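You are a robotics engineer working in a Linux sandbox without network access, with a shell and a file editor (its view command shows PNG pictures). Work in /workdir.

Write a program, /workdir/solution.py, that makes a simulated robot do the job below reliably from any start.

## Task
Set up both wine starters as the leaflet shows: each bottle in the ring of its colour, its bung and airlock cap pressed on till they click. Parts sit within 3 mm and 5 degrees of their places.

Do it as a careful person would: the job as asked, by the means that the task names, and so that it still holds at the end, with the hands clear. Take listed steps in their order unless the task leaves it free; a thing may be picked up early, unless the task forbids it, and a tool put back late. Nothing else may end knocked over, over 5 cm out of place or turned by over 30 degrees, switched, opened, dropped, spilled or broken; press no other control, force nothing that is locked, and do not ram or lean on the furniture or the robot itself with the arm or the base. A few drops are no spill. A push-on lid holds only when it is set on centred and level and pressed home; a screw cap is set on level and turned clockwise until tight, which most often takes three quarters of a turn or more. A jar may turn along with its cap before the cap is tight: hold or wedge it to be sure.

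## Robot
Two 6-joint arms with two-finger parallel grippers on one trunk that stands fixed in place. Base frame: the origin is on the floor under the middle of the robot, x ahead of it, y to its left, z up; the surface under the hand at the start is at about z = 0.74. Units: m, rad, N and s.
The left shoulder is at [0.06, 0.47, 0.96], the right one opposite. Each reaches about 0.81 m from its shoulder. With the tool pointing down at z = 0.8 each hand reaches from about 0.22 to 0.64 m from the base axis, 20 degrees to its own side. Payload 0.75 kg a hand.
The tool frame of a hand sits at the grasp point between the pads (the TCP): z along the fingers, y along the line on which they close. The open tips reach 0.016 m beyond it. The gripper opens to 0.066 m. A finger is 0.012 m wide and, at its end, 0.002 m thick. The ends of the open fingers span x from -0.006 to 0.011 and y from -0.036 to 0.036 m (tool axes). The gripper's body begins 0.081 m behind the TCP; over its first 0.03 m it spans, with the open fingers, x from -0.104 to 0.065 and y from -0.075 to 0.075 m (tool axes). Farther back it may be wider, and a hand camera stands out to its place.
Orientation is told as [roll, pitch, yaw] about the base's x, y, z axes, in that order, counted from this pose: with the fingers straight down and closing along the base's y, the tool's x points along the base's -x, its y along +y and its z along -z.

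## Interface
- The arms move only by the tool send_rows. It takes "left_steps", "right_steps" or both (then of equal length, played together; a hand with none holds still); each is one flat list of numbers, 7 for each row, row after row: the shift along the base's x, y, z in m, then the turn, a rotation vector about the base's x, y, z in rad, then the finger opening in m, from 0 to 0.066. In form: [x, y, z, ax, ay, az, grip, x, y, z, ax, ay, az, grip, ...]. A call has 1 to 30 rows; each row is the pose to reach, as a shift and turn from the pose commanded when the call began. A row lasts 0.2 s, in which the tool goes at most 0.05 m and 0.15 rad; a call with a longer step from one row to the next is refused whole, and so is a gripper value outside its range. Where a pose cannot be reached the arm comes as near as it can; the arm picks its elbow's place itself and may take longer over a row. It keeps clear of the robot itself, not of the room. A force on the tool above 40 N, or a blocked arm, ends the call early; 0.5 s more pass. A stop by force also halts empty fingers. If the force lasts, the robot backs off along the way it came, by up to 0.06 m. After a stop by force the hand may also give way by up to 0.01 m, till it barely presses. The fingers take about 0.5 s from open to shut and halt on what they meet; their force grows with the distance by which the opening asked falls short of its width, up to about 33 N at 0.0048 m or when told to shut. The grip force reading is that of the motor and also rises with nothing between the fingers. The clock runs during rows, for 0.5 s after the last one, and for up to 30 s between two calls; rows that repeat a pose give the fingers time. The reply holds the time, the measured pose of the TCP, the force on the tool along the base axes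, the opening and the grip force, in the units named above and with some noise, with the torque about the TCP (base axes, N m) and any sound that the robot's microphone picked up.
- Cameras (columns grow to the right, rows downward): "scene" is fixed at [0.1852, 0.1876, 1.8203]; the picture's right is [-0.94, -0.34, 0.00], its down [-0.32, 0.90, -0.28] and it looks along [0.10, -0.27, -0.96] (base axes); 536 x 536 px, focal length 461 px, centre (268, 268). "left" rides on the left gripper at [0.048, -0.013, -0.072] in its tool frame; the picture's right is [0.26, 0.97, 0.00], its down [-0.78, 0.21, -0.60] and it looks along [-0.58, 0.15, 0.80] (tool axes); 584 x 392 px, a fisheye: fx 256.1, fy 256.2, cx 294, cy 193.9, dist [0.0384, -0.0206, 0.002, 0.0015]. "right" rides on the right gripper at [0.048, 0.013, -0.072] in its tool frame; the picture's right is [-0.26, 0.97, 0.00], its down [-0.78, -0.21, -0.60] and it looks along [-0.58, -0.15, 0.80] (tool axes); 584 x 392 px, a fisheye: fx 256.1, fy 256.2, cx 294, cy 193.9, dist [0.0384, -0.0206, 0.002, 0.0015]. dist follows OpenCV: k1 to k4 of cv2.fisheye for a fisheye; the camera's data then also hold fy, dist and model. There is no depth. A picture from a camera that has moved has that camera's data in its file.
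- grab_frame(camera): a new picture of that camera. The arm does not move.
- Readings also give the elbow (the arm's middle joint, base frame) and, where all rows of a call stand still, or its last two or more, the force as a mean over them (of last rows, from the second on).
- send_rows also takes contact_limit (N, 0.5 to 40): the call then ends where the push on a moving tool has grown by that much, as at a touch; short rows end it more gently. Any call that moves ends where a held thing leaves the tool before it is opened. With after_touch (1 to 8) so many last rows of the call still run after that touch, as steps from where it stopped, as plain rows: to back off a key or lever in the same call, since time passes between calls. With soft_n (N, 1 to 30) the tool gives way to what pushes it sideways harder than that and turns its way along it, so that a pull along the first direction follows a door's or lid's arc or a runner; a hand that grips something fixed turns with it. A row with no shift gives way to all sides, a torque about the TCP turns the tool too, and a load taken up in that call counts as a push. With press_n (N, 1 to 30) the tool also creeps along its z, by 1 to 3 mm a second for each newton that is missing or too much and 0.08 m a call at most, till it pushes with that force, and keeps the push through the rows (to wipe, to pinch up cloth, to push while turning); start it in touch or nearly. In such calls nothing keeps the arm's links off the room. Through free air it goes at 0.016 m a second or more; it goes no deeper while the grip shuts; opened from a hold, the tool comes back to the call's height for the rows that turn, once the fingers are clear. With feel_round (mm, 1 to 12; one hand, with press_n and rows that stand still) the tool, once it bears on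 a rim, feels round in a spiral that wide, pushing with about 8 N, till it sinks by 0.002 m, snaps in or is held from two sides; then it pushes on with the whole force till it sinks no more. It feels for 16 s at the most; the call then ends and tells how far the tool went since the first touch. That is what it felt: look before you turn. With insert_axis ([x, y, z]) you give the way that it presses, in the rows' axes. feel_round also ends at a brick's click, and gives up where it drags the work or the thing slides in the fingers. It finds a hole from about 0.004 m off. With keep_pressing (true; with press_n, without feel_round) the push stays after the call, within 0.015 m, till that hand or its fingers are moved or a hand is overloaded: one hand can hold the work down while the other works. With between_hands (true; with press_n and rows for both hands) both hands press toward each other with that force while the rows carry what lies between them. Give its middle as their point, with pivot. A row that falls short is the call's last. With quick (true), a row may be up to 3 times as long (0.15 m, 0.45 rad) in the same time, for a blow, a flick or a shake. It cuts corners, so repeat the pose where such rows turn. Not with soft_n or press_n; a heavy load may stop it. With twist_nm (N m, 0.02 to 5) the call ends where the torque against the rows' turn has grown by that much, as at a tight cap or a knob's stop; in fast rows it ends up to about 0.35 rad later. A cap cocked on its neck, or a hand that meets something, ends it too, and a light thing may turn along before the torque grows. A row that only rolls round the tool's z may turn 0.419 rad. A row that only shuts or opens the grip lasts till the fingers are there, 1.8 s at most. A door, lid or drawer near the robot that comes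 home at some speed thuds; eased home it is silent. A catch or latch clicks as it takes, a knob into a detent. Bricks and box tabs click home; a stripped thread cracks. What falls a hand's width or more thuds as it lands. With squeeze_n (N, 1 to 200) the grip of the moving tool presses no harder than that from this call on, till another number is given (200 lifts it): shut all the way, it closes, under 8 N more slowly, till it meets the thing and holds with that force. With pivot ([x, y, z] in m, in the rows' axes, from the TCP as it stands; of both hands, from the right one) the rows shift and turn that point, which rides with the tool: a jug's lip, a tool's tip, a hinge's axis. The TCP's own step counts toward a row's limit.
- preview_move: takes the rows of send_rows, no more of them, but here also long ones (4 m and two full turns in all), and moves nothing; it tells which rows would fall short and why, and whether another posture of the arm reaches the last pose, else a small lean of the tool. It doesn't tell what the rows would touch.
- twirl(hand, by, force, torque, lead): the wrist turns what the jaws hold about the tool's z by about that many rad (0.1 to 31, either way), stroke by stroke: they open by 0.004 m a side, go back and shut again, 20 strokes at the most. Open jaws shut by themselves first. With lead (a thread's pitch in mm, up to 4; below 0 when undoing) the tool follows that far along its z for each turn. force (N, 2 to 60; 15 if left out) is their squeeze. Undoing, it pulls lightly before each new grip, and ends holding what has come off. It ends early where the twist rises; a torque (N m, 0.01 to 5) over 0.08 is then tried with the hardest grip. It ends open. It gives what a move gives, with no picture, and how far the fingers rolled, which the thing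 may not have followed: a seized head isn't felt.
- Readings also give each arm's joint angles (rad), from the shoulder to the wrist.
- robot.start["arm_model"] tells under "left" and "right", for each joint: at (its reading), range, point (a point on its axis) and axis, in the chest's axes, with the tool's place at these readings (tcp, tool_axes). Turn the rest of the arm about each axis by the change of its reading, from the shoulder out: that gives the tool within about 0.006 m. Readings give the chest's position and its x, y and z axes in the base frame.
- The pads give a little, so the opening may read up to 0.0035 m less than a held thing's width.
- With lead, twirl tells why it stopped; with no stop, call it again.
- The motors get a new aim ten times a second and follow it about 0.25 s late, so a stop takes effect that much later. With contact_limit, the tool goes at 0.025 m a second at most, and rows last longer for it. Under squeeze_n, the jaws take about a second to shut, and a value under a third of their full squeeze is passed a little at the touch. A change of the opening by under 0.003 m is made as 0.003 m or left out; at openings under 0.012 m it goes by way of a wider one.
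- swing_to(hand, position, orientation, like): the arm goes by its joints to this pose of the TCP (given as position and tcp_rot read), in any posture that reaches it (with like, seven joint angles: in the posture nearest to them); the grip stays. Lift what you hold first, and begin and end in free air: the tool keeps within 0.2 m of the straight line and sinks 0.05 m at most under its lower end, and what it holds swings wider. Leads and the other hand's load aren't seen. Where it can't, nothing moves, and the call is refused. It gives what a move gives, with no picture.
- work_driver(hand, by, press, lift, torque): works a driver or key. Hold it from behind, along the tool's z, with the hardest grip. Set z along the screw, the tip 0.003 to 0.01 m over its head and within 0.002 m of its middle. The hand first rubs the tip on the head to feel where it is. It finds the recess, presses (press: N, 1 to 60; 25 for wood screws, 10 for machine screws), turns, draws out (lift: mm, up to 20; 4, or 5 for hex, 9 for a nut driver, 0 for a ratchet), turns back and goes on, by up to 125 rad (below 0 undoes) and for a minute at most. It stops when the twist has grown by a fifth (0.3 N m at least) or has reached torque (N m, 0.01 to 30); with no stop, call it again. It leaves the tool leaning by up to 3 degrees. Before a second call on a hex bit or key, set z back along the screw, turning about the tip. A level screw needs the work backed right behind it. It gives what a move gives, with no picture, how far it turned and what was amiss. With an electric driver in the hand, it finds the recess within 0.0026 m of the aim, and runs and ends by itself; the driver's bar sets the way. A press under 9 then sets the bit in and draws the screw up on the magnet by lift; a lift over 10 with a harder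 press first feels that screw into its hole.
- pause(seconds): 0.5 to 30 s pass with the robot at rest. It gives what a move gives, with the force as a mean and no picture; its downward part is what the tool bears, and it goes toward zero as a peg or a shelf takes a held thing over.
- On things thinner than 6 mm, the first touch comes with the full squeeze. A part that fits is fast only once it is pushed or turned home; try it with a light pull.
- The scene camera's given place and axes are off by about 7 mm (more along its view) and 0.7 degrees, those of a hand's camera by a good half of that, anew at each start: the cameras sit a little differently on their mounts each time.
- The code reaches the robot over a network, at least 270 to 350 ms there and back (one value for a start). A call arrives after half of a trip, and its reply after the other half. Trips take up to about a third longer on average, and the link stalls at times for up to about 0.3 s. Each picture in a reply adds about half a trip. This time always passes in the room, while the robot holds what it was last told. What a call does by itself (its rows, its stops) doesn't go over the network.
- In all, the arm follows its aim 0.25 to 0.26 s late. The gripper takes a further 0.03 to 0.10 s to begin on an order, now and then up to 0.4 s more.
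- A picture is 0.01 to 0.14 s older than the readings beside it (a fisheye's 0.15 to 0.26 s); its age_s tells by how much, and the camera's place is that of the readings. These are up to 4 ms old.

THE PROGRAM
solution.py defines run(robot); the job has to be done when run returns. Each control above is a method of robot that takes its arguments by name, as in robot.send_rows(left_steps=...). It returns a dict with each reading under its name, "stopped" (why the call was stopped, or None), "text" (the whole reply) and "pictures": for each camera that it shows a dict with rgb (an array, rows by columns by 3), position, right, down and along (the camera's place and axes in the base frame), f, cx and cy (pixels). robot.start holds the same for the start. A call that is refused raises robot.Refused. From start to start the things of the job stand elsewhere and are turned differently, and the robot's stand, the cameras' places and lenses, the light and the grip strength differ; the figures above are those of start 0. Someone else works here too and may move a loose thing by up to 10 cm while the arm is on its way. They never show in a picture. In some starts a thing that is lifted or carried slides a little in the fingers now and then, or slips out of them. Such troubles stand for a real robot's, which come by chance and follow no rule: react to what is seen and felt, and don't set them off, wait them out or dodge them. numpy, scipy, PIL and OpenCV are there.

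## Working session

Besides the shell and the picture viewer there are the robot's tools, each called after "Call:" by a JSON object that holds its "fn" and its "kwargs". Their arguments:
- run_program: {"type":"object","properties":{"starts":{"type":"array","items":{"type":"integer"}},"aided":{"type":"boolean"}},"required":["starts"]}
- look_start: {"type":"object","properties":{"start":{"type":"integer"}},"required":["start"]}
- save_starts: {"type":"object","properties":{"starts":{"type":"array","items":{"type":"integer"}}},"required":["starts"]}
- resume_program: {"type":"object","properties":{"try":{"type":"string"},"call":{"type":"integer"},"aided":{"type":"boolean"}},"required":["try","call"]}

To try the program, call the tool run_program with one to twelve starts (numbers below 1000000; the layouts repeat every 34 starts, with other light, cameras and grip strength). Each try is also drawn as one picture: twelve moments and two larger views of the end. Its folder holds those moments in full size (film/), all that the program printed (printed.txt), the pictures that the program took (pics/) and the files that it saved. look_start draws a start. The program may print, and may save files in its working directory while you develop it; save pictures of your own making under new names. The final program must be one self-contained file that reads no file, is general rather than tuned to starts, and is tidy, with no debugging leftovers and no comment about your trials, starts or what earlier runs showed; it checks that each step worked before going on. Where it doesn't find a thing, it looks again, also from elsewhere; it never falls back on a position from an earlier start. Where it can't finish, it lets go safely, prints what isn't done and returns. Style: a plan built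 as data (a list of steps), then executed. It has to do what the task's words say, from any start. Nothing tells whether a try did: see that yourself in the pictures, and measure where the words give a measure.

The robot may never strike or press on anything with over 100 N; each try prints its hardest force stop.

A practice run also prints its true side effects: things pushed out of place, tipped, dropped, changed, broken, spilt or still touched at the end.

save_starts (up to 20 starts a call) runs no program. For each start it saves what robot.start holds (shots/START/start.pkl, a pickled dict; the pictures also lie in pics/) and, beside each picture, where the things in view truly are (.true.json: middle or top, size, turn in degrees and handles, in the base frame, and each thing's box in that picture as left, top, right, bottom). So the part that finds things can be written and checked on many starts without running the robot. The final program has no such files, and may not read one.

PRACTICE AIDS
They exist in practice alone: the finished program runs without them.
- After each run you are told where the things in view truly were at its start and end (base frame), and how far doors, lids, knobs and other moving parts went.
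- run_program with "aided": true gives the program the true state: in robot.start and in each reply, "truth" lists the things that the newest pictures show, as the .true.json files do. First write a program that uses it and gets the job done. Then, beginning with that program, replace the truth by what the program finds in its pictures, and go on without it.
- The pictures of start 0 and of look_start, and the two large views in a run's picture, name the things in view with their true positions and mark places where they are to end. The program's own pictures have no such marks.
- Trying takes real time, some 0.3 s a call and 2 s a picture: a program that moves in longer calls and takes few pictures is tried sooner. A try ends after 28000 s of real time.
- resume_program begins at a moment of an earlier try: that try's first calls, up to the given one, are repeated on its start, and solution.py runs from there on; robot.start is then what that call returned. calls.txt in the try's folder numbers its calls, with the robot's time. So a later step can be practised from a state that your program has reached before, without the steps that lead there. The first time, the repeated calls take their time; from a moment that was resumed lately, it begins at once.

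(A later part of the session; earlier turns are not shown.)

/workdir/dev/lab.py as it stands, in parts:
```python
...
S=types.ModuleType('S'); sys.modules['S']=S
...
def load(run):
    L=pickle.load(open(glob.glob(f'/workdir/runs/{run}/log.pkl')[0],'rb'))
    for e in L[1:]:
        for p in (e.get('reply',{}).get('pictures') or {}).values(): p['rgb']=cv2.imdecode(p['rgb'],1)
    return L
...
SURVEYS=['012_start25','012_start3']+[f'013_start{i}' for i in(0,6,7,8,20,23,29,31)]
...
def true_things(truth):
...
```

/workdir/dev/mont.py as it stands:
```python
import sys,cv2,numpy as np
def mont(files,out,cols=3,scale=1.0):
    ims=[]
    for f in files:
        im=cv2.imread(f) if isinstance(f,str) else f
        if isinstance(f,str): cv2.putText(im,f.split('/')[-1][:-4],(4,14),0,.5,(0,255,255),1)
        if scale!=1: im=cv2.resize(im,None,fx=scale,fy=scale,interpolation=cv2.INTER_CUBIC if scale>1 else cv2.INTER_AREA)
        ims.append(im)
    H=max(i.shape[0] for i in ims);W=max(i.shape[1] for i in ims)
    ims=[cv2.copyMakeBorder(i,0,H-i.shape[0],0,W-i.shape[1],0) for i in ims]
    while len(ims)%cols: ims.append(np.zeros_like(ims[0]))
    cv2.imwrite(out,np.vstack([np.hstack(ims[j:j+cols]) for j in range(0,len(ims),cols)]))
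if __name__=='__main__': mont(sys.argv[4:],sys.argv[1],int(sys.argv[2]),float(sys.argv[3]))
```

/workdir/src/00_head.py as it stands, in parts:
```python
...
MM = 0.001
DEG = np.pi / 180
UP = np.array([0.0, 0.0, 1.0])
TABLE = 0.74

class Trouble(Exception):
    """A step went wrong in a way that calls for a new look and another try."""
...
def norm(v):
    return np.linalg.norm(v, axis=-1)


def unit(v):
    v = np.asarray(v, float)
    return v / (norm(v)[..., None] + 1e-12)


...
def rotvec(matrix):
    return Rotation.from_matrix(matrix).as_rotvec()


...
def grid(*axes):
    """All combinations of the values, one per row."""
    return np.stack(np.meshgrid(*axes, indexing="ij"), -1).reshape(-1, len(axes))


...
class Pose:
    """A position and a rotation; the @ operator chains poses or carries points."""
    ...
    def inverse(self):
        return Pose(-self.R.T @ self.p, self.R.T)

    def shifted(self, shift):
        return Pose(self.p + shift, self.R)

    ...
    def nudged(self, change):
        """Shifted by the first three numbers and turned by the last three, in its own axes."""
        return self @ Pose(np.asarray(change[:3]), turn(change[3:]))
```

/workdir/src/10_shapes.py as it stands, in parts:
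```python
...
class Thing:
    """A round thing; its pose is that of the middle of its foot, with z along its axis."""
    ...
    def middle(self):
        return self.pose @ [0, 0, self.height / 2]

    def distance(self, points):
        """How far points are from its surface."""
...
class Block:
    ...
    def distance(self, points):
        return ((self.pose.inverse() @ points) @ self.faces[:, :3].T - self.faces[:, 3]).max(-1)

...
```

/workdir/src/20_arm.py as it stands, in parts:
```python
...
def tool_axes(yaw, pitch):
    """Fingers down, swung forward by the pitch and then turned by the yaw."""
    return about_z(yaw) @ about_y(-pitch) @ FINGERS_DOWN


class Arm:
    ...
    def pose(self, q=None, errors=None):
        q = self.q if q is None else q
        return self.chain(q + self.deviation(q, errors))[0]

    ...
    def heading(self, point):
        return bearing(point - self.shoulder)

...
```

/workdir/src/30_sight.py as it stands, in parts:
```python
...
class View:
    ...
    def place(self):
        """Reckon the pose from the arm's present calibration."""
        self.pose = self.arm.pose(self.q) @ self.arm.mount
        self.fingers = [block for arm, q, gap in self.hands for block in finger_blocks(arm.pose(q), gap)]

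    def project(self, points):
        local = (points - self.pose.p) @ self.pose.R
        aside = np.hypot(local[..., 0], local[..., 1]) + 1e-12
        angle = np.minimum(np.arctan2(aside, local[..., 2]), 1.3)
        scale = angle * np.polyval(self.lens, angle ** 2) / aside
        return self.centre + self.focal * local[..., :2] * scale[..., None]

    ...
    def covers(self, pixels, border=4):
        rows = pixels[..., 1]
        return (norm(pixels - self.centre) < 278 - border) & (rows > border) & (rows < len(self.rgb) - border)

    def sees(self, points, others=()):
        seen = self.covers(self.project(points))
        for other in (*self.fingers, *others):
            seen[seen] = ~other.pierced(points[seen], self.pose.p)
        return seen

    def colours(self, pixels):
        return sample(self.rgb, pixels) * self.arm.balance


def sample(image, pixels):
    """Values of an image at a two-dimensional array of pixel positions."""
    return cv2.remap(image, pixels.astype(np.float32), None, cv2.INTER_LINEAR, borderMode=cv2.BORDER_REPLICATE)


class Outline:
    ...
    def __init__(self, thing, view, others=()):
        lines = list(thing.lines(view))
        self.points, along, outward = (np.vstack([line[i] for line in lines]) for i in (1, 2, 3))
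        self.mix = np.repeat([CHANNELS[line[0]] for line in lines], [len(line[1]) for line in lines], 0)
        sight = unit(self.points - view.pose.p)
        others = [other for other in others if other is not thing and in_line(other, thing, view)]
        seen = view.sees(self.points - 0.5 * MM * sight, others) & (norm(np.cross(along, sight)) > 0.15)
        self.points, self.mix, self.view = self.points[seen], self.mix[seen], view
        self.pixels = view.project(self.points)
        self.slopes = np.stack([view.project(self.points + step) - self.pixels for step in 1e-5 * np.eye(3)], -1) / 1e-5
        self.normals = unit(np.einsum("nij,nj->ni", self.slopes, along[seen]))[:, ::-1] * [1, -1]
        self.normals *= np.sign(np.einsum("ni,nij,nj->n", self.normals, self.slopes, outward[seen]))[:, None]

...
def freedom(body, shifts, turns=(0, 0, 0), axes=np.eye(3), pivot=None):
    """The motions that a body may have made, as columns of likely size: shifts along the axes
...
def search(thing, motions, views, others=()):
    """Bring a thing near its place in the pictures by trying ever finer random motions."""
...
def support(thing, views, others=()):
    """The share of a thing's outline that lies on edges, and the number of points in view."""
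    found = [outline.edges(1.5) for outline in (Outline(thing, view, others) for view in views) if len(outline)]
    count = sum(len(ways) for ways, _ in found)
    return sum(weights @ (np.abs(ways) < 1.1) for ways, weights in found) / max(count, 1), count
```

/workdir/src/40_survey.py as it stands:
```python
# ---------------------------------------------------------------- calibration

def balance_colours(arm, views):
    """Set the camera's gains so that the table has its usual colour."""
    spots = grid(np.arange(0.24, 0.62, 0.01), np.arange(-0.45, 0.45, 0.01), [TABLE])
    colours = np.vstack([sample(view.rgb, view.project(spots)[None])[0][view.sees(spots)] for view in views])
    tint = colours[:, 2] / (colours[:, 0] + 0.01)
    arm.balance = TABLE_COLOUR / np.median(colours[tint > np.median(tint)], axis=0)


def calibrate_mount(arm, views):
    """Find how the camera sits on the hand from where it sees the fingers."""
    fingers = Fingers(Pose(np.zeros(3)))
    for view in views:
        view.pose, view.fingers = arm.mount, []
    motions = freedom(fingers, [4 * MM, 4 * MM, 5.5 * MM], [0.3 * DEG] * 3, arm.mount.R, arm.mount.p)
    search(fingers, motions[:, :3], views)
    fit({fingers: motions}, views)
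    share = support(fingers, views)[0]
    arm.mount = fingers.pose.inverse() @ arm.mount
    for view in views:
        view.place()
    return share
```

```bash
cd /workdir && cat >> src/40_survey.py <<'E'
ERRORS_USUAL = np.array([0, 0, 0, 0, 0, 0, 1.7e-3, 2e-3, 4e-3])
ERRORS_SPREAD = np.array([1.7 * DEG] * 6 + [1e-3, 2e-3, 4e-3])


def calibrate_arms(arms, sightings):
    """Fit the arms' errors and the things' places on the table to sightings, which are triples
    of a view, a thing and the direction to its middle in the camera's axes."""
    views, things = (list(dict.fromkeys(column)) for column in list(zip(*sightings))[:2])
    view_of, thing_of = np.array([(views.index(view), things.index(thing)) for view, thing, _ in sightings]).T
    directions = np.array([sighting[2] for sighting in sightings])
    middles = np.array([thing.middle for thing in things])

    def unpack(values):
        errors = ERRORS_USUAL + ERRORS_SPREAD * values[:18].reshape(2, 9)
        return dict(zip(arms, errors)), np.pad(values[18:].reshape(-1, 2), [(0, 0), (0, 1)]) * 0.03

    def misses(values, outlier):
        errors, shifts = unpack(values)
        cameras = [view.arm.pose(view.q, errors[view.arm]) @ view.arm.mount for view in views]
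        places, axes = np.array([c.p for c in cameras])[view_of], np.array([c.R for c in cameras])[view_of]
        miss = unit((middles + shifts)[thing_of] - places) - np.einsum("nij,nj->ni", axes, directions)
        miss /= (1 + (norm(miss)[:, None] / outlier) ** 2) ** 0.4
        return np.r_[miss.ravel() / (0.25 * DEG), values]

    values = np.r_[np.ravel([(arm.errors - ERRORS_USUAL) / ERRORS_SPREAD for arm in arms]), np.zeros(2 * len(things))]
    for outlier in (3 * DEG, 0.6 * DEG):
        values = least_squares(misses, values, args=(outlier,), ftol=1e-4).x
    errors, shifts = unpack(values)
    for arm in arms:
        arm.errors = errors[arm]
    for thing, shift in zip(things, shifts):
        thing.pose = thing.pose.shifted(shift)
    return misses(values, 1)[:3 * len(sightings)].reshape(-1, 3) * 0.25


def sighting(view, thing, middle):
    return view, thing, unit(view.pose.inverse() @ middle)


# ---------------------------------------------------------------- finding things

CELL = 2.5 * MM
MAP_X, MAP_Y = np.arange(0.14, 0.86, CELL), np.arange(-0.62, 0.64, CELL)


def ramp(value, low, high):
    return np.clip((value - low) / (high - low), 0, 1)


def tints(rgb):
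    """How much each pixel looks like each of the colours that matter, from 0 to 1."""
    light = rgb.mean(-1)
    red, green, blue = np.moveaxis(rgb / (light[..., None] + 0.04), -1, 0)
    return {
        "purple": ramp(np.minimum(red, blue) - green, 0.0, 0.12),
        "yellow": ramp(green - blue, 0.45, 0.65),
        "red": ramp(red - green, 0.55, 0.75),
    }


def disc(outer, inner=0.0):
    """A kernel that averages a map over a disc or a ring."""
    offsets = np.arange(-round(outer / CELL), round(outer / CELL) + 1) * CELL
    radii = np.hypot(*np.meshgrid(offsets, offsets))
    inside = ((radii <= outer) & (radii >= inner)).astype(np.float32)
    return inside / inside.sum()


def find_rings(views):
    """The two rings, and their sightings in single views, as the first marks for calibration."""
    spots = grid(MAP_X, MAP_Y, [0.767]).reshape(len(MAP_X), len(MAP_Y), 3)
    rings, sightings = [], []
    for colour in ("purple", "yellow"):
        found = {}
        for view in views:
            pixels = view.project(spots)
            shown = sample(tints(view.rgb * view.arm.balance)[colour], pixels) * view.covers(pixels)
            score = sum(weight * cv2.filter2D(shown, -1, disc(outer, inner)) for weight, outer, inner
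                        in ((1, 0.044, 0.036), (-1, 0.027, 0), (-1, 0.062, 0.053)))
            if score.max() > 0.45:
                found[view] = spots.reshape(-1, 3)[score.argmax()]
        if len(found) < 3:
            raise Trouble(f"the {colour} ring is not to be seen")
        ring = Thing(colour + " ring", Pose(np.r_[np.median(list(found.values()), axis=0)[:2], BOARD_TOP]))
        rings.append(ring)
        sightings += [sighting(view, ring, np.r_[place[:2], 0.767]) for view, place in found.items()]
    return rings, sightings
E
sed -i 's/^TABLE = 0.74$/TABLE, BOARD_TOP = 0.74, 0.754/' src/00_head.py
cat > dev/x3.py <<'E'
from lab import *
ims=[]; COL={}
for run in SURVEYS:
    robot,V,truth,L=views(run); T=true_things(truth); t=time.time()
    vs=V[:8]+V[10:18]
    for arm in robot.arms:
        own=[v for v in vs if v.arm is arm]; arm.errors=S.ERRORS_USUAL.copy()
        S.balance_colours(arm,own); S.calibrate_mount(arm,own)
    for v in V: v.place()
    rings,si=S.find_rings(vs); t1=time.time()-t
    r=S.calibrate_arms(robot.arms,si)
    for v in V: v.place()
    print(run,len(si),[sum(s[0].arm is a for s in si) for a in robot.arms],'res deg',np.sort(S.norm(r))[[len(r)//2,-2,-1]],[ (g.pose.p-u.pose.p)[:2]*1e3 for g in rings for u in T if u.name==g.name],round(t1,1),round(time.time()-t,1))
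    # dev: calibrate on truth, then gather colours
    for it in range(2):
        si=[]
        for v in V:
            for u in T:
                if u.name in('bung','cap','purple ring','yellow ring') and v.sees(u.middle[None],[])[0]:
                    w=S.Thing(u.name,u.pose); f=S.freedom(w,[.005,.005,0]); o=[x for x in T if x is not u]
                    S.search(w,f,[v],o); S.fit({w:f},[v],o); s,n=S.support(w,[v],o)
                    if s>.6 and n>15: si.append(S.sighting(v,u,w.middle)); w.err=(w.pose.p-u.pose.p)[:2]; si[-1]+=(w,)
        e=np.array([S.norm(s[3].err) for s in si])*1e3; print('   err mm',len(si),np.percentile(e,[50,90,100]))
        keep=[u.pose for u in T]; r=S.calibrate_arms(robot.arms,[s[:3] for s in si])
        d=np.array([(u.pose.p-k.p)[:2] for u,k in zip(T,keep) if any(s[1] is u for s in si)])*1e3
        for v in V: v.place()
    print('   res',np.percentile(S.norm(r),[50,90,100]),'landmark move',abs(d).max(),[np.degrees(a.errors) for a in robot.arms])
    pickle.dump([(a.errors,a.mount.p,a.mount.R,a.balance) for a in robot.arms],open(f'/workdir/dev/c_{run}.pkl','wb'))
    T0=true_things(truth); print('   vs truth',np.array([(u.pose.p-k.pose.p)[:2] for u,k in zip(T,T0) if any(s[1] is u for s in si)]).ravel()*1e3)
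E
cd dev && python x3.py
```

```text
012_start25 19 [12, 7] res deg [0.17 0.34 0.36] [array([0.26, 0.04]), array([-0.64, -1.01])] 1.5 1.7
   err mm 58 [3.71 5.92 8.35]
   err mm 57 [0.85 1.69 2.61]
   res [0.09 0.2  0.22] landmark move 0.23795819980937383 [array([ 0.51, -0.28, -0.32, -0.03,  1.8 ,  0.15,  0.08,  0.09,  0.17]), array([-0.29, -0.44, -0.01,  2.49, -0.76, -1.94,  0.07,  0.09,  0.16])]
   vs truth [-2.07  0.29 -2.23 -0.35 -4.08  2.65 -0.47  3.19 -4.7   2.41 -0.19  5.44]
012_start3 18 [9, 9] res deg [0.08 0.26 0.39] [array([-4.69,  2.14]), array([-4.12,  1.2 ])] 1.5 1.7
   err mm 67 [3.99 6.57 9.53]
   err mm 67 [0.67 1.53 2.17]
   res [0.07 0.13 0.2 ] landmark move 0.234433371515963 [array([ 0.69, -0.64,  0.24, -1.85,  0.98,  2.01,  0.08,  0.09,  0.13]), array([ 1.  , -0.14, -0.07, -2.51,  1.12, -0.92,  0.06,  0.08,  0.12])]
   vs truth [-8.33  0.43 -8.42  0.53 -5.31  0.15 -2.63 -1.01 -4.26 -0.51 -3.67 -0.44]
013_start0 25 [11, 14] res deg [0.14 0.31 0.36] [array([-5.45,  2.47]), array([-5.3 ,  1.99])] 1.5 1.8
   err mm 64 [ 5.95  8.03 11.07]
   err mm 62 [0.78 1.73 2.94]
   res [0.08 0.14 0.24] landmark move 0.19778554068239362 [array([ 0.19, -0.72,  0.54, -2.57, -2.69, -1.44,  0.09,  0.11,  0.2 ]), array([-0.09, -0.45,  0.16, -0.84,  0.67,  1.87,  0.08,  0.08,  0.16])]
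   vs truth [-2.05  0.34 -2.14 -0.06  1.27 -2.62 -3.05 -2.79  0.77 -6.27 -1.69 -4.93]
013_start6 23 [12, 11] res deg [0.14 0.26 0.29] [array([-4.2 , -8.97]), array([-3.69, -6.85])] 1.5 1.8
   err mm 63 [ 5.84 10.41 12.37]
   err mm 63 [0.69 1.22 1.8 ]
   res [0.07 0.13 0.18] landmark move 0.20696779322748604 [array([-1.51, -0.28,  0.1 ,  2.11, -2.81,  0.36,  0.06,  0.11,  0.19]), array([-0.03, -0.08, -0.3 , -1.9 ,  1.46, -0.49,  0.06,  0.09,  0.12])]
   vs truth [ -2.35 -11.53  -1.28  -8.84   3.44  -4.53   0.56  -3.35   2.74  -5.47  -2.06  -6.5 ]
013_start7 24 [13, 11] res deg [0.13 0.31 0.37] [array([2.11, 5.71]), array([3.6 , 4.64])] 1.7 2.0
   err mm 65 [ 5.7   9.09 13.65]
   err mm 64 [0.56 1.4  2.39]
   res [0.06 0.15 0.2 ] landmark move 0.14609183993619101 [array([-0.81, -0.43,  0.36,  2.6 ,  0.1 , -0.87,  0.07,  0.09,  0.15]), array([-0.42, -0.96,  0.75,  2.17, -0.21, -1.26,  0.08,  0.08,  0.11])]
   vs truth [-0.53  1.48  0.67  0.93 -3.57  2.38 -2.9   2.32 -4.4   3.36 -3.26  2.18]
013_start8 23 [12, 11] res deg [0.12 0.43 0.62] [array([ 9.93, -3.97]), array([ 7.96, -3.14])] 1.6 1.8
   err mm 51 [ 6.55  9.68 12.16]
   err mm 53 [0.81 1.87 3.3 ]
   res [0.09 0.16 0.25] landmark move 0.1657483570411955 [array([ 0.16, -0.54, -0.28, -0.89, -0.88, -0.67,  0.05,  0.09,  0.19]), array([-0.2 , -0.45, -0.03,  0.47, -1.24, -0.6 ,  0.05,  0.11,  0.21])]
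   vs truth [ 9.33 -1.72  8.88 -1.11  4.82 -0.59  4.81 -1.26  6.12 -1.3   5.24 -1.17]
013_start20 28 [15, 13] res deg [0.15 0.38 0.49] [array([-1.33, -2.39]), array([-2.7 , -1.94])] 1.5 1.8
   err mm 61 [ 4.2   8.17 12.94]
   err mm 60 [0.84 1.69 4.84]
   res [0.09 0.17 0.26] landmark move 0.06510805473480819 [array([ 0.76, -0.84, -0.03, -1.92,  1.31,  0.32,  0.08,  0.1 ,  0.2 ]), array([-0.14, -0.6 ,  0.08,  0.39,  1.  , -0.96,  0.07,  0.08,  0.14])]
   vs truth [ 2.12  0.52  1.38  0.44 -1.12  1.11 -2.23 -0.93 -2.11  0.24 -2.58 -0.17]
013_start23 22 [10, 12] res deg [0.21 0.31 0.35] [array([-6.22,  4.04]), array([-8.2 ,  4.93])] 1.5 1.8
   err mm 63 [6.57 9.1  9.84]
   err mm 63 [0.71 1.2  2.76]
   res [0.07 0.12 0.2 ] landmark move 0.2181202098405395 [array([ 1.17, -0.4 ,  0.12, -1.11,  2.22, -3.06,  0.09,  0.1 ,  0.18]), array([ 0.42, -0.39, -0.06,  1.29, -0.69,  1.05,  0.06,  0.07,  0.07])]
   vs truth [-5.87 10.09 -6.34 11.93 -7.53  5.09 -0.37  4.4  -3.59  5.54  0.44  5.45]
013_start29 23 [11, 12] res deg [0.11 0.28 0.37] [array([2.45, 0.67]), array([2.22, 0.98])] 1.5 1.7
   err mm 54 [2.58 4.73 7.64]
   err mm 53 [0.66 1.55 2.29]
   res [0.07 0.14 0.2 ] landmark move 0.2503679355936872 [array([ 0.52, -0.57,  0.35,  0.05,  0.56, -0.76,  0.08,  0.13,  0.21]), array([ 1.03, -0.35, -0.11, -0.89, -1.39,  1.17,  0.06,  0.09,  0.11])]
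   vs truth [ 5.06  3.91  5.16  3.92 -0.25  2.87  1.59  5.   -1.82  3.6   4.87  2.05]
013_start31 27 [12, 15] res deg [0.15 0.31 0.42] [array([-1.05, -3.19]), array([-1.87, -2.31])] 1.8 2.1
   err mm 63 [ 4.85  9.65 12.09]
   err mm 63 [0.61 1.57 3.37]
   res [0.07 0.13 0.19] landmark move 0.07733433070861162 [array([-0.25, -0.48,  0.09,  0.02,  0.77, -2.39,  0.07,  0.1 ,  0.13]), array([-0.26, -0.63,  0.22,  0.72,  1.09, -0.98,  0.09,  0.1 ,  0.16])]
   vs truth [-1.43 -0.85 -1.46 -0.51 -4.7  -0.35 -7.24 -1.5  -5.19 -0.95 -6.94 -1.18]
```

```bash
cd /workdir && cat > dev/x4.py <<'E'
from lab import *
from scipy.optimize import least_squares
D={}
for run in SURVEYS:
    robot,V,truth,L=views(run); T=true_things(truth)
    for a,(e,p,R,b) in zip(robot.arms,pickle.load(open(f'/workdir/dev/c_{run}.pkl','rb'))): a.errors=e; a.mount=S.Pose(p,R); a.balance=b
    for v in V: v.place()
    si=[]
    for v in V:
        for k,u in enumerate(T):
            if u.name in('bung','cap','purple ring','yellow ring') and v.sees(u.middle[None],[])[0]:
                w=S.Thing(u.name,u.pose); f=S.freedom(w,[.008,.008,0]); o=[x for x in T if x is not u]
                S.search(w,f,[v],o); S.fit({w:f},[v],o); s,n=S.support(w,[v],o)
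                if s>.7 and n>20: si.append((int(v.arm.side=='right'),v.q,k,u.name,u.middle,S.unit(v.pose.inverse()@w.middle),V.index(v)))
    D[run]=si
pickle.dump(D,open('si.pkl','wb'))
E
cat > dev/x5.py <<'E'
from lab import *
from scipy.optimize import least_squares
D=pickle.load(open('si.pkl','rb'))
def solve(run,robot,lm,mrot=1e-6,mshift=1e-6,spread=None,zs=1e-6,sel=lambda s:True):
    si=[s for s in D[run] if sel(s)]; n=max(s[2] for s in si)+1; sp=S.ERRORS_SPREAD if spread is None else spread
    vq={s[6]:(s[0],s[1]) for s in si}
    def cams(x): 
        E=S.ERRORS_USUAL+sp*x[:18].reshape(2,9); M=[a.mount.nudged(np.r_[x[18+6*i:21+6*i]*mshift,x[21+6*i:24+6*i]*mrot]) for i,a in enumerate(robot.arms)]; return E,M
    def f(x):
        E,M=cams(x); C={k:robot.arms[a].pose(q,E[a])@M[a] for k,(a,q) in vq.items()}; d=x[30:].reshape(-1,3)*[lm,lm,zs]
        r=np.array([S.unit(s[4]+d[s[2]]-C[s[6]].p)-C[s[6]].R@s[5] for s in si]); return np.r_[r.ravel()/np.radians(.12),x]
    x=least_squares(f,np.zeros(30+3*n),loss='soft_l1',f_scale=2).x; r=S.norm(f(x)[:3*len(si)].reshape(-1,3))*.12
    return cams(x),r,x[30:].reshape(-1,3)[sorted({s[2] for s in si})]*[lm,lm,zs]*1e3,x
for run in SURVEYS:
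    robot,V,truth,L=views(run)
    for a,(e,p,R,b) in zip(robot.arms,pickle.load(open(f'/workdir/dev/c_{run}.pkl','rb'))): a.errors=e; a.mount=S.Pose(p,R); a.balance=b
    (E0,M0),r0,d0,x0=solve(run,robot,.0004,.005,.0005,zs=.0005)
    out=f'{run} truth res {np.median(r0):.2f} flex {np.degrees(E0[:,6:]).ravel()} '
    for name,kw in(('free',dict()),('free+mount',dict(mrot=.005,mshift=.0005))):
        (E,M),r,d,x=solve(run,robot,.03,**kw); dp=[];da=[]
        for i,a in enumerate(robot.arms):
            for p,pitch in(([.42,0,.98],.6),([.4,.3*(1-2*i),.77],.6),([.55,.1*(1-2*i),.77],.6)):
                q=a.solve(S.Pose(np.array(p),S.tool_axes(a.heading(np.array(p))+.4*(1-2*i),pitch)))
                if q is None: continue
                A=a.pose(q,E0[i])@M0[i]; B=a.pose(q,E[i])@M[i]; dp.append(S.norm(A.p-B.p)*1e3); da.append(np.degrees(S.norm(S.rotvec(A.R@B.R.T)[:2])))
        out+=f'| {name} res {np.median(r):.2f} lm {abs(d).max():.1f} dp {max(dp):.1f} tilt {max(da):.2f} '
    print(out)
E
cd dev && python x4.py && python x5.py
```

```text
012_start25 truth res 0.11 flex [0.09 0.14 0.2  0.08 0.02 0.17] | free res 0.08 lm 5.5 dp 3.0 tilt 0.29 | free+mount res 0.06 lm 5.6 dp 3.3 tilt 0.24 
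012_start3 truth res 0.08 flex [-0.03  0.13  0.14 -0.06  0.08  0.09] | free res 0.06 lm 8.3 dp 4.5 tilt 0.36 | free+mount res 0.05 lm 8.8 dp 4.3 tilt 0.40 
013_start0 truth res 0.10 flex [ 0.12 -0.01  0.13  0.03  0.1   0.15] | free res 0.07 lm 6.3 dp 3.1 tilt 0.25 | free+mount res 0.06 lm 6.1 dp 2.6 tilt 0.23 
013_start6 truth res 0.09 flex [ 0.12  0.01 -0.01 -0.1   0.12  0.03] | free res 0.06 lm 11.5 dp 6.4 tilt 0.56 | free+mount res 0.05 lm 10.9 dp 5.4 tilt 0.51 
013_start7 truth res 0.09 flex [0.02 0.22 0.07 0.1  0.07 0.03] | free res 0.06 lm 4.4 dp 3.6 tilt 0.31 | free+mount res 0.04 lm 4.8 dp 3.5 tilt 0.29 
013_start8 truth res 0.13 flex [0.03 0.01 0.25 0.05 0.13 0.25] | free res 0.08 lm 9.7 dp 4.8 tilt 0.36 | free+mount res 0.06 lm 10.3 dp 5.3 tilt 0.40 
013_start20 truth res 0.09 flex [ 0.03  0.12  0.11  0.07  0.04 -0.03] | free res 0.07 lm 2.7 dp 1.9 tilt 0.26 | free+mount res 0.07 lm 2.4 dp 1.5 tilt 0.21 
013_start23 truth res 0.09 flex [-0.09  0.33  0.34  0.06 -0.06  0.02] | free res 0.06 lm 12.2 dp 7.5 tilt 0.86 | free+mount res 0.05 lm 11.8 dp 7.0 tilt 0.85 
013_start29 truth res 0.09 flex [ 0.03  0.12  0.15  0.1  -0.07 -0.06] | free res 0.06 lm 5.2 dp 3.6 tilt 0.46 | free+mount res 0.04 lm 5.0 dp 3.4 tilt 0.38 
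013_start31 truth res 0.10 flex [0.03 0.14 0.09 0.04 0.19 0.18] | free res 0.06 lm 7.0 dp 3.7 tilt 0.29 | free+mount res 0.04 lm 7.1 dp 4.1 tilt 0.38 
```

```bash
cd /workdir && cat > dev/x6.py <<'E'
from lab import *
C={}
for run in SURVEYS:
    robot,V,truth,L=views(run); T=true_things(truth)
    for a,(e,p,R,b) in zip(robot.arms,pickle.load(open(f'/workdir/dev/c_{run}.pkl','rb'))): a.errors=e; a.mount=S.Pose(p,R); a.balance=b
    for v in V: v.place()
    for u in T:
        f=S.freedom(u,[.007,.007,0]); S.search(u,f,V,T); S.fit({u:f},V,T)
    def add(n,P,skip=None):
        P=np.array(P,float)
        for v in V:
            k=v.sees(P,[x for x in T if x is not skip])
            if k.any(): C.setdefault(n,[]).append(v.colours(v.project(P[k])[None])[0])
    cr=lambda r,z:[[r*np.cos(a),r*np.sin(a),z] for a in np.arange(0,6.28,.8)]
    for u in T:
        if getattr(u,'tilt',0): continue
        if 'ring' in u.name: add(u.name,u.pose@cr(.04,.015),u); add('board',u.pose@cr(.053,0))
        elif 'bottle' in u.name: add(u.name,u.pose@cr(.015,.06),u); add(u.name+' band',u.pose@(np.array(cr(.017,.133))),u)
        else: add(u.name,u.pose@cr(u.radius*.6,u.height*.65),u)
    for t in truth:
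        if 'block' in t['name']: add('block',np.array(t['centre'])+cr(.012,.012))
        if 'leaflet' in t['name']: add('leaflet',np.array(t['centre'])+S.grid([-.05],np.arange(-.12,.12,.03),[-.05,0,.05]))
    P=S.grid(np.arange(.25,.6,.04),np.arange(-.45,.45,.04),[.74]); P=P[np.min([u.distance(P) for u in T],0)>.07]; P=P[S.norm(P-[t['centre'] for t in truth if 'block' in t['name']][0])>.09];P=P[S.norm(P-[t['centre'] for t in truth if 'leaf' in t['name']][0])>.3]; add('table',P)
    print(run,[(u.name,round(S.support(u,V,T)[0],2)) for u in T])
for n,c in C.items():
    c=np.vstack(c); l=c.mean(1); r,g,b=(c/(l[:,None]+.04)).T; P=lambda x:np.percentile(x,[3,20,50,80,97])
    print(f'{n:18s} light',P(l),'r-g',P(r-g),'g-b',P(g-b),'r-b',P(r-b),'pur',P((r+b)/2-g))
E
cd dev && python x6.py
```

```text
012_start25 [('purple ring', np.float64(0.87)), ('yellow ring', np.float64(0.87)), ('plum bottle', np.float64(0.28)), ('airlock', np.float64(0.73)), ('bell', np.float64(0.93)), ('apple bottle', np.float64(0.45)), ('airlock', np.float64(0.7)), ('bell', np.float64(0.94)), ('bung', np.float64(0.88)), ('cap', np.float64(0.9)), ('bung', np.float64(0.84)), ('cap', np.float64(0.8))]
012_start3 [('purple ring', np.float64(0.89)), ('yellow ring', np.float64(0.87)), ('plum bottle', np.float64(0.18)), ('airlock', np.float64(0.67)), ('bell', np.float64(0.94)), ('apple bottle', np.float64(0.51)), ('airlock', np.float64(0.66)), ('bell', np.float64(0.9)), ('bung', np.float64(0.94)), ('cap', np.float64(0.93)), ('bung', np.float64(0.93)), ('cap', np.float64(0.84))]
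013_start0 [('purple ring', np.float64(0.86)), ('yellow ring', np.float64(0.9)), ('plum bottle', np.float64(0.28)), ('airlock', np.float64(0.76)), ('bell', np.float64(0.92)), ('apple bottle', np.float64(0.51)), ('airlock', np.float64(0.31)), ('bell', np.float64(0.92)), ('bung', np.float64(0.93)), ('cap', np.float64(0.91)), ('bung', np.float64(0.98)), ('cap', np.float64(0.85))]
013_start6 [('purple ring', np.float64(0.92)), ('yellow ring', np.float64(0.85)), ('plum bottle', np.float64(0.23)), ('airlock', np.float64(0.6)), ('bell', np.float64(0.87)), ('apple bottle', np.float64(0.44)), ('airlock', np.float64(0.71)), ('bell', np.float64(0.86)), ('bung', np.float64(0.92)), ('cap', np.float64(0.83)), ('bung', np.float64(0.94)), ('cap', np.float64(0.95))]
013_start7 [('purple ring', np.float64(0.93)), ('yellow ring', np.float64(0.91)), ('plum bottle', np.float64(0.32)), ('airlock', np.float64(0.76)), ('bell', np.float64(0.9)), ('apple bottle', np.float64(0.48)), ('airlock', np.float64(0.76)), ('bell', np.float64(0.88)), ('bung', np.float64(0.96)), ('cap', np.float64(0.86)), ('bung', np.float64(0.97)), ('cap', np.float64(0.77))]
013_start8 [('purple ring', np.float64(0.84)), ('yellow ring', np.float64(0.87)), ('plum bottle', np.float64(0.28)), ('airlock', np.float64(0.71)), ('bell', np.float64(0.92)), ('apple bottle', np.float64(0.6)), ('airlock', np.float64(0.73)), ('bell', np.float64(0.94)), ('bung', np.float64(0.88)), ('cap', np.float64(0.89)), ('bung', np.float64(0.92)), ('cap', np.float64(0.82))]
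013_start20 [('purple ring', np.float64(0.87)), ('yellow ring', np.float64(0.9)), ('plum bottle', np.float64(0.24)), ('airlock', np.float64(0.73)), ('bell', np.float64(0.89)), ('apple bottle', np.float64(0.5)), ('airlock', np.float64(0.8)), ('bell', np.float64(0.81)), ('bung', np.float64(0.95)), ('cap', np.float64(0.93)), ('bung', np.float64(0.89)), ('cap', np.float64(0.88))]
013_start23 [('purple ring', np.float64(0.88)), ('yellow ring', np.float64(0.93)), ('plum bottle', np.float64(0.26)), ('airlock', np.float64(0.77)), ('bell', np.float64(0.9)), ('apple bottle', np.float64(0.47)), ('airlock', np.float64(0.76)), ('bell', np.float64(0.94)), ('bung', np.float64(0.94)), ('cap', np.float64(0.91)), ('bung', np.float64(0.98)), ('cap', np.float64(0.94))]
013_start29 [('purple ring', np.float64(0.84)), ('yellow ring', np.float64(0.88)), ('plum bottle', np.float64(0.26)), ('airlock', np.float64(0.66)), ('bell', np.float64(0.9)), ('apple bottle', np.float64(0.49)), ('airlock', np.float64(0.78)), ('bell', np.float64(0.85)), ('bung', np.float64(0.92)), ('cap', np.float64(0.91)), ('bung', np.float64(0.93)), ('cap', np.float64(0.92))]
013_start31 [('purple ring', np.float64(0.9)), ('yellow ring', np.float64(0.92)), ('plum bottle', np.float64(0.24)), ('airlock', np.float64(0.81)), ('bell', np.float64(0.84)), ('apple bottle', np.float64(0.47)), ('airlock', np.float64(0.82)), ('bell', np.float64(0.96)), ('bung', np.float64(0.97)), ('cap', np.float64(0.9)), ('bung', np.float64(0.97)), ('cap', np.float64(0.93))]
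purple ring        light [0.25 0.28 0.31 0.33 0.39] r-g [0.16 0.23 0.27 0.29 0.32] g-b [-0.51 -0.46 -0.41 -0.36 -0.27] r-b [-0.21 -0.18 -0.15 -0.11 -0.04] pur [0.23 0.3  0.34 0.37 0.41]
board              light [0.17 0.23 0.28 0.32 0.38] r-g [0.21 0.26 0.28 0.3  0.32] g-b [0.   0.22 0.26 0.28 0.49] r-b [0.25 0.47 0.54 0.58 0.77] pur [-0.1   0.    0.01  0.02  0.13]
yellow ring        light [0.4  0.44 0.48 0.51 0.56] r-g [0.19 0.22 0.24 0.25 0.27] g-b [0.49 0.61 0.67 0.72 0.76] r-b [0.68 0.84 0.91 0.96 1.02] pur [-0.26 -0.23 -0.21 -0.19 -0.15]
plum bottle        light [0.17 0.22 0.29 0.38 0.58] r-g [0.   0.1  0.14 0.19 0.25] g-b [-0.14 -0.09 -0.05 -0.02  0.07] r-b [-0.08  0.03  0.08  0.15  0.27] pur [-0.    0.06  0.1   0.12  0.17]
plum bottle band   light [0.17 0.23 0.3  0.44 0.71] r-g [-0.03  0.01  0.13  0.29  0.34] g-b [-0.59 -0.51 -0.29 -0.06 -0.01] r-b [-0.31 -0.23 -0.15 -0.05  0.02] pur [0.   0.04 0.2  0.4  0.45]
airlock            light [0.39 0.48 0.58 0.69 0.81] r-g [-0.15 -0.12 -0.11 -0.08 -0.06] g-b [-0.1  -0.08 -0.06 -0.03 -0.01] r-b [-0.23 -0.2  -0.16 -0.12 -0.07] pur [-0.04 -0.03 -0.02 -0.02 -0.01]
bell               light [0.42 0.6  0.72 0.79 0.88] r-g [-0.04 -0.02 -0.01  0.    0.01] g-b [-0.02 -0.    0.01  0.03  0.04] r-b [-0.06 -0.02  0.01  0.03  0.05] pur [-0.02 -0.02 -0.01 -0.01 -0.  ]
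apple bottle       light [0.25 0.32 0.44 0.53 0.69] r-g [0.04 0.19 0.23 0.26 0.31] g-b [0.09 0.3  0.37 0.44 0.63] r-b [0.13 0.5  0.6  0.7  0.93] pur [-0.17 -0.1  -0.07 -0.04 -0.02]
apple bottle band  light [0.26 0.32 0.41 0.54 0.73] r-g [-0.01  0.06  0.19  0.26  0.3 ] g-b [-0.01  0.1   0.4   0.72  0.82] r-b [-0.03  0.17  0.59  0.98  1.08] pur [-0.29 -0.23 -0.1  -0.02  0.  ]
bung               light [0.2  0.3  0.38 0.41 0.45] r-g [0.68 0.7  0.73 0.75 0.87] g-b [0.15 0.17 0.18 0.19 0.22] r-b [0.84 0.88 0.91 0.94 1.08] pur [0.25 0.26 0.27 0.29 0.33]
cap                light [0.25 0.27 0.3  0.32 0.41] r-g [0.69 1.08 1.17 1.24 1.31] g-b [0.01 0.04 0.06 0.07 0.09] r-b [0.69 1.13 1.23 1.31 1.38] pur [0.35 0.51 0.56 0.59 0.62]
leaflet            light [0.34 0.58 0.73 0.85 0.96] r-g [-0.06 -0.02 -0.    0.03  0.3 ] g-b [-0.06 -0.01  0.01  0.03  0.11] r-b [-0.1  -0.03  0.01  0.05  0.38] pur [-0.03 -0.01 -0.01  0.01  0.13]
block              light [0.42 0.46 0.5  0.54 0.58] r-g [0.13 0.15 0.16 0.18 0.2 ] g-b [0.18 0.19 0.2  0.21 0.23] r-b [0.31 0.34 0.36 0.39 0.42] pur [-0.03 -0.03 -0.02 -0.01 -0.01]
table              light [0.25 0.31 0.34 0.39 0.52] r-g [-0.18 -0.17 -0.16 -0.14  0.19] g-b [-0.18 -0.17 -0.16 -0.14  0.15] r-b [-0.35 -0.33 -0.31 -0.29  0.33] pur [-0.02 -0.    0.    0.01  0.02]
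```

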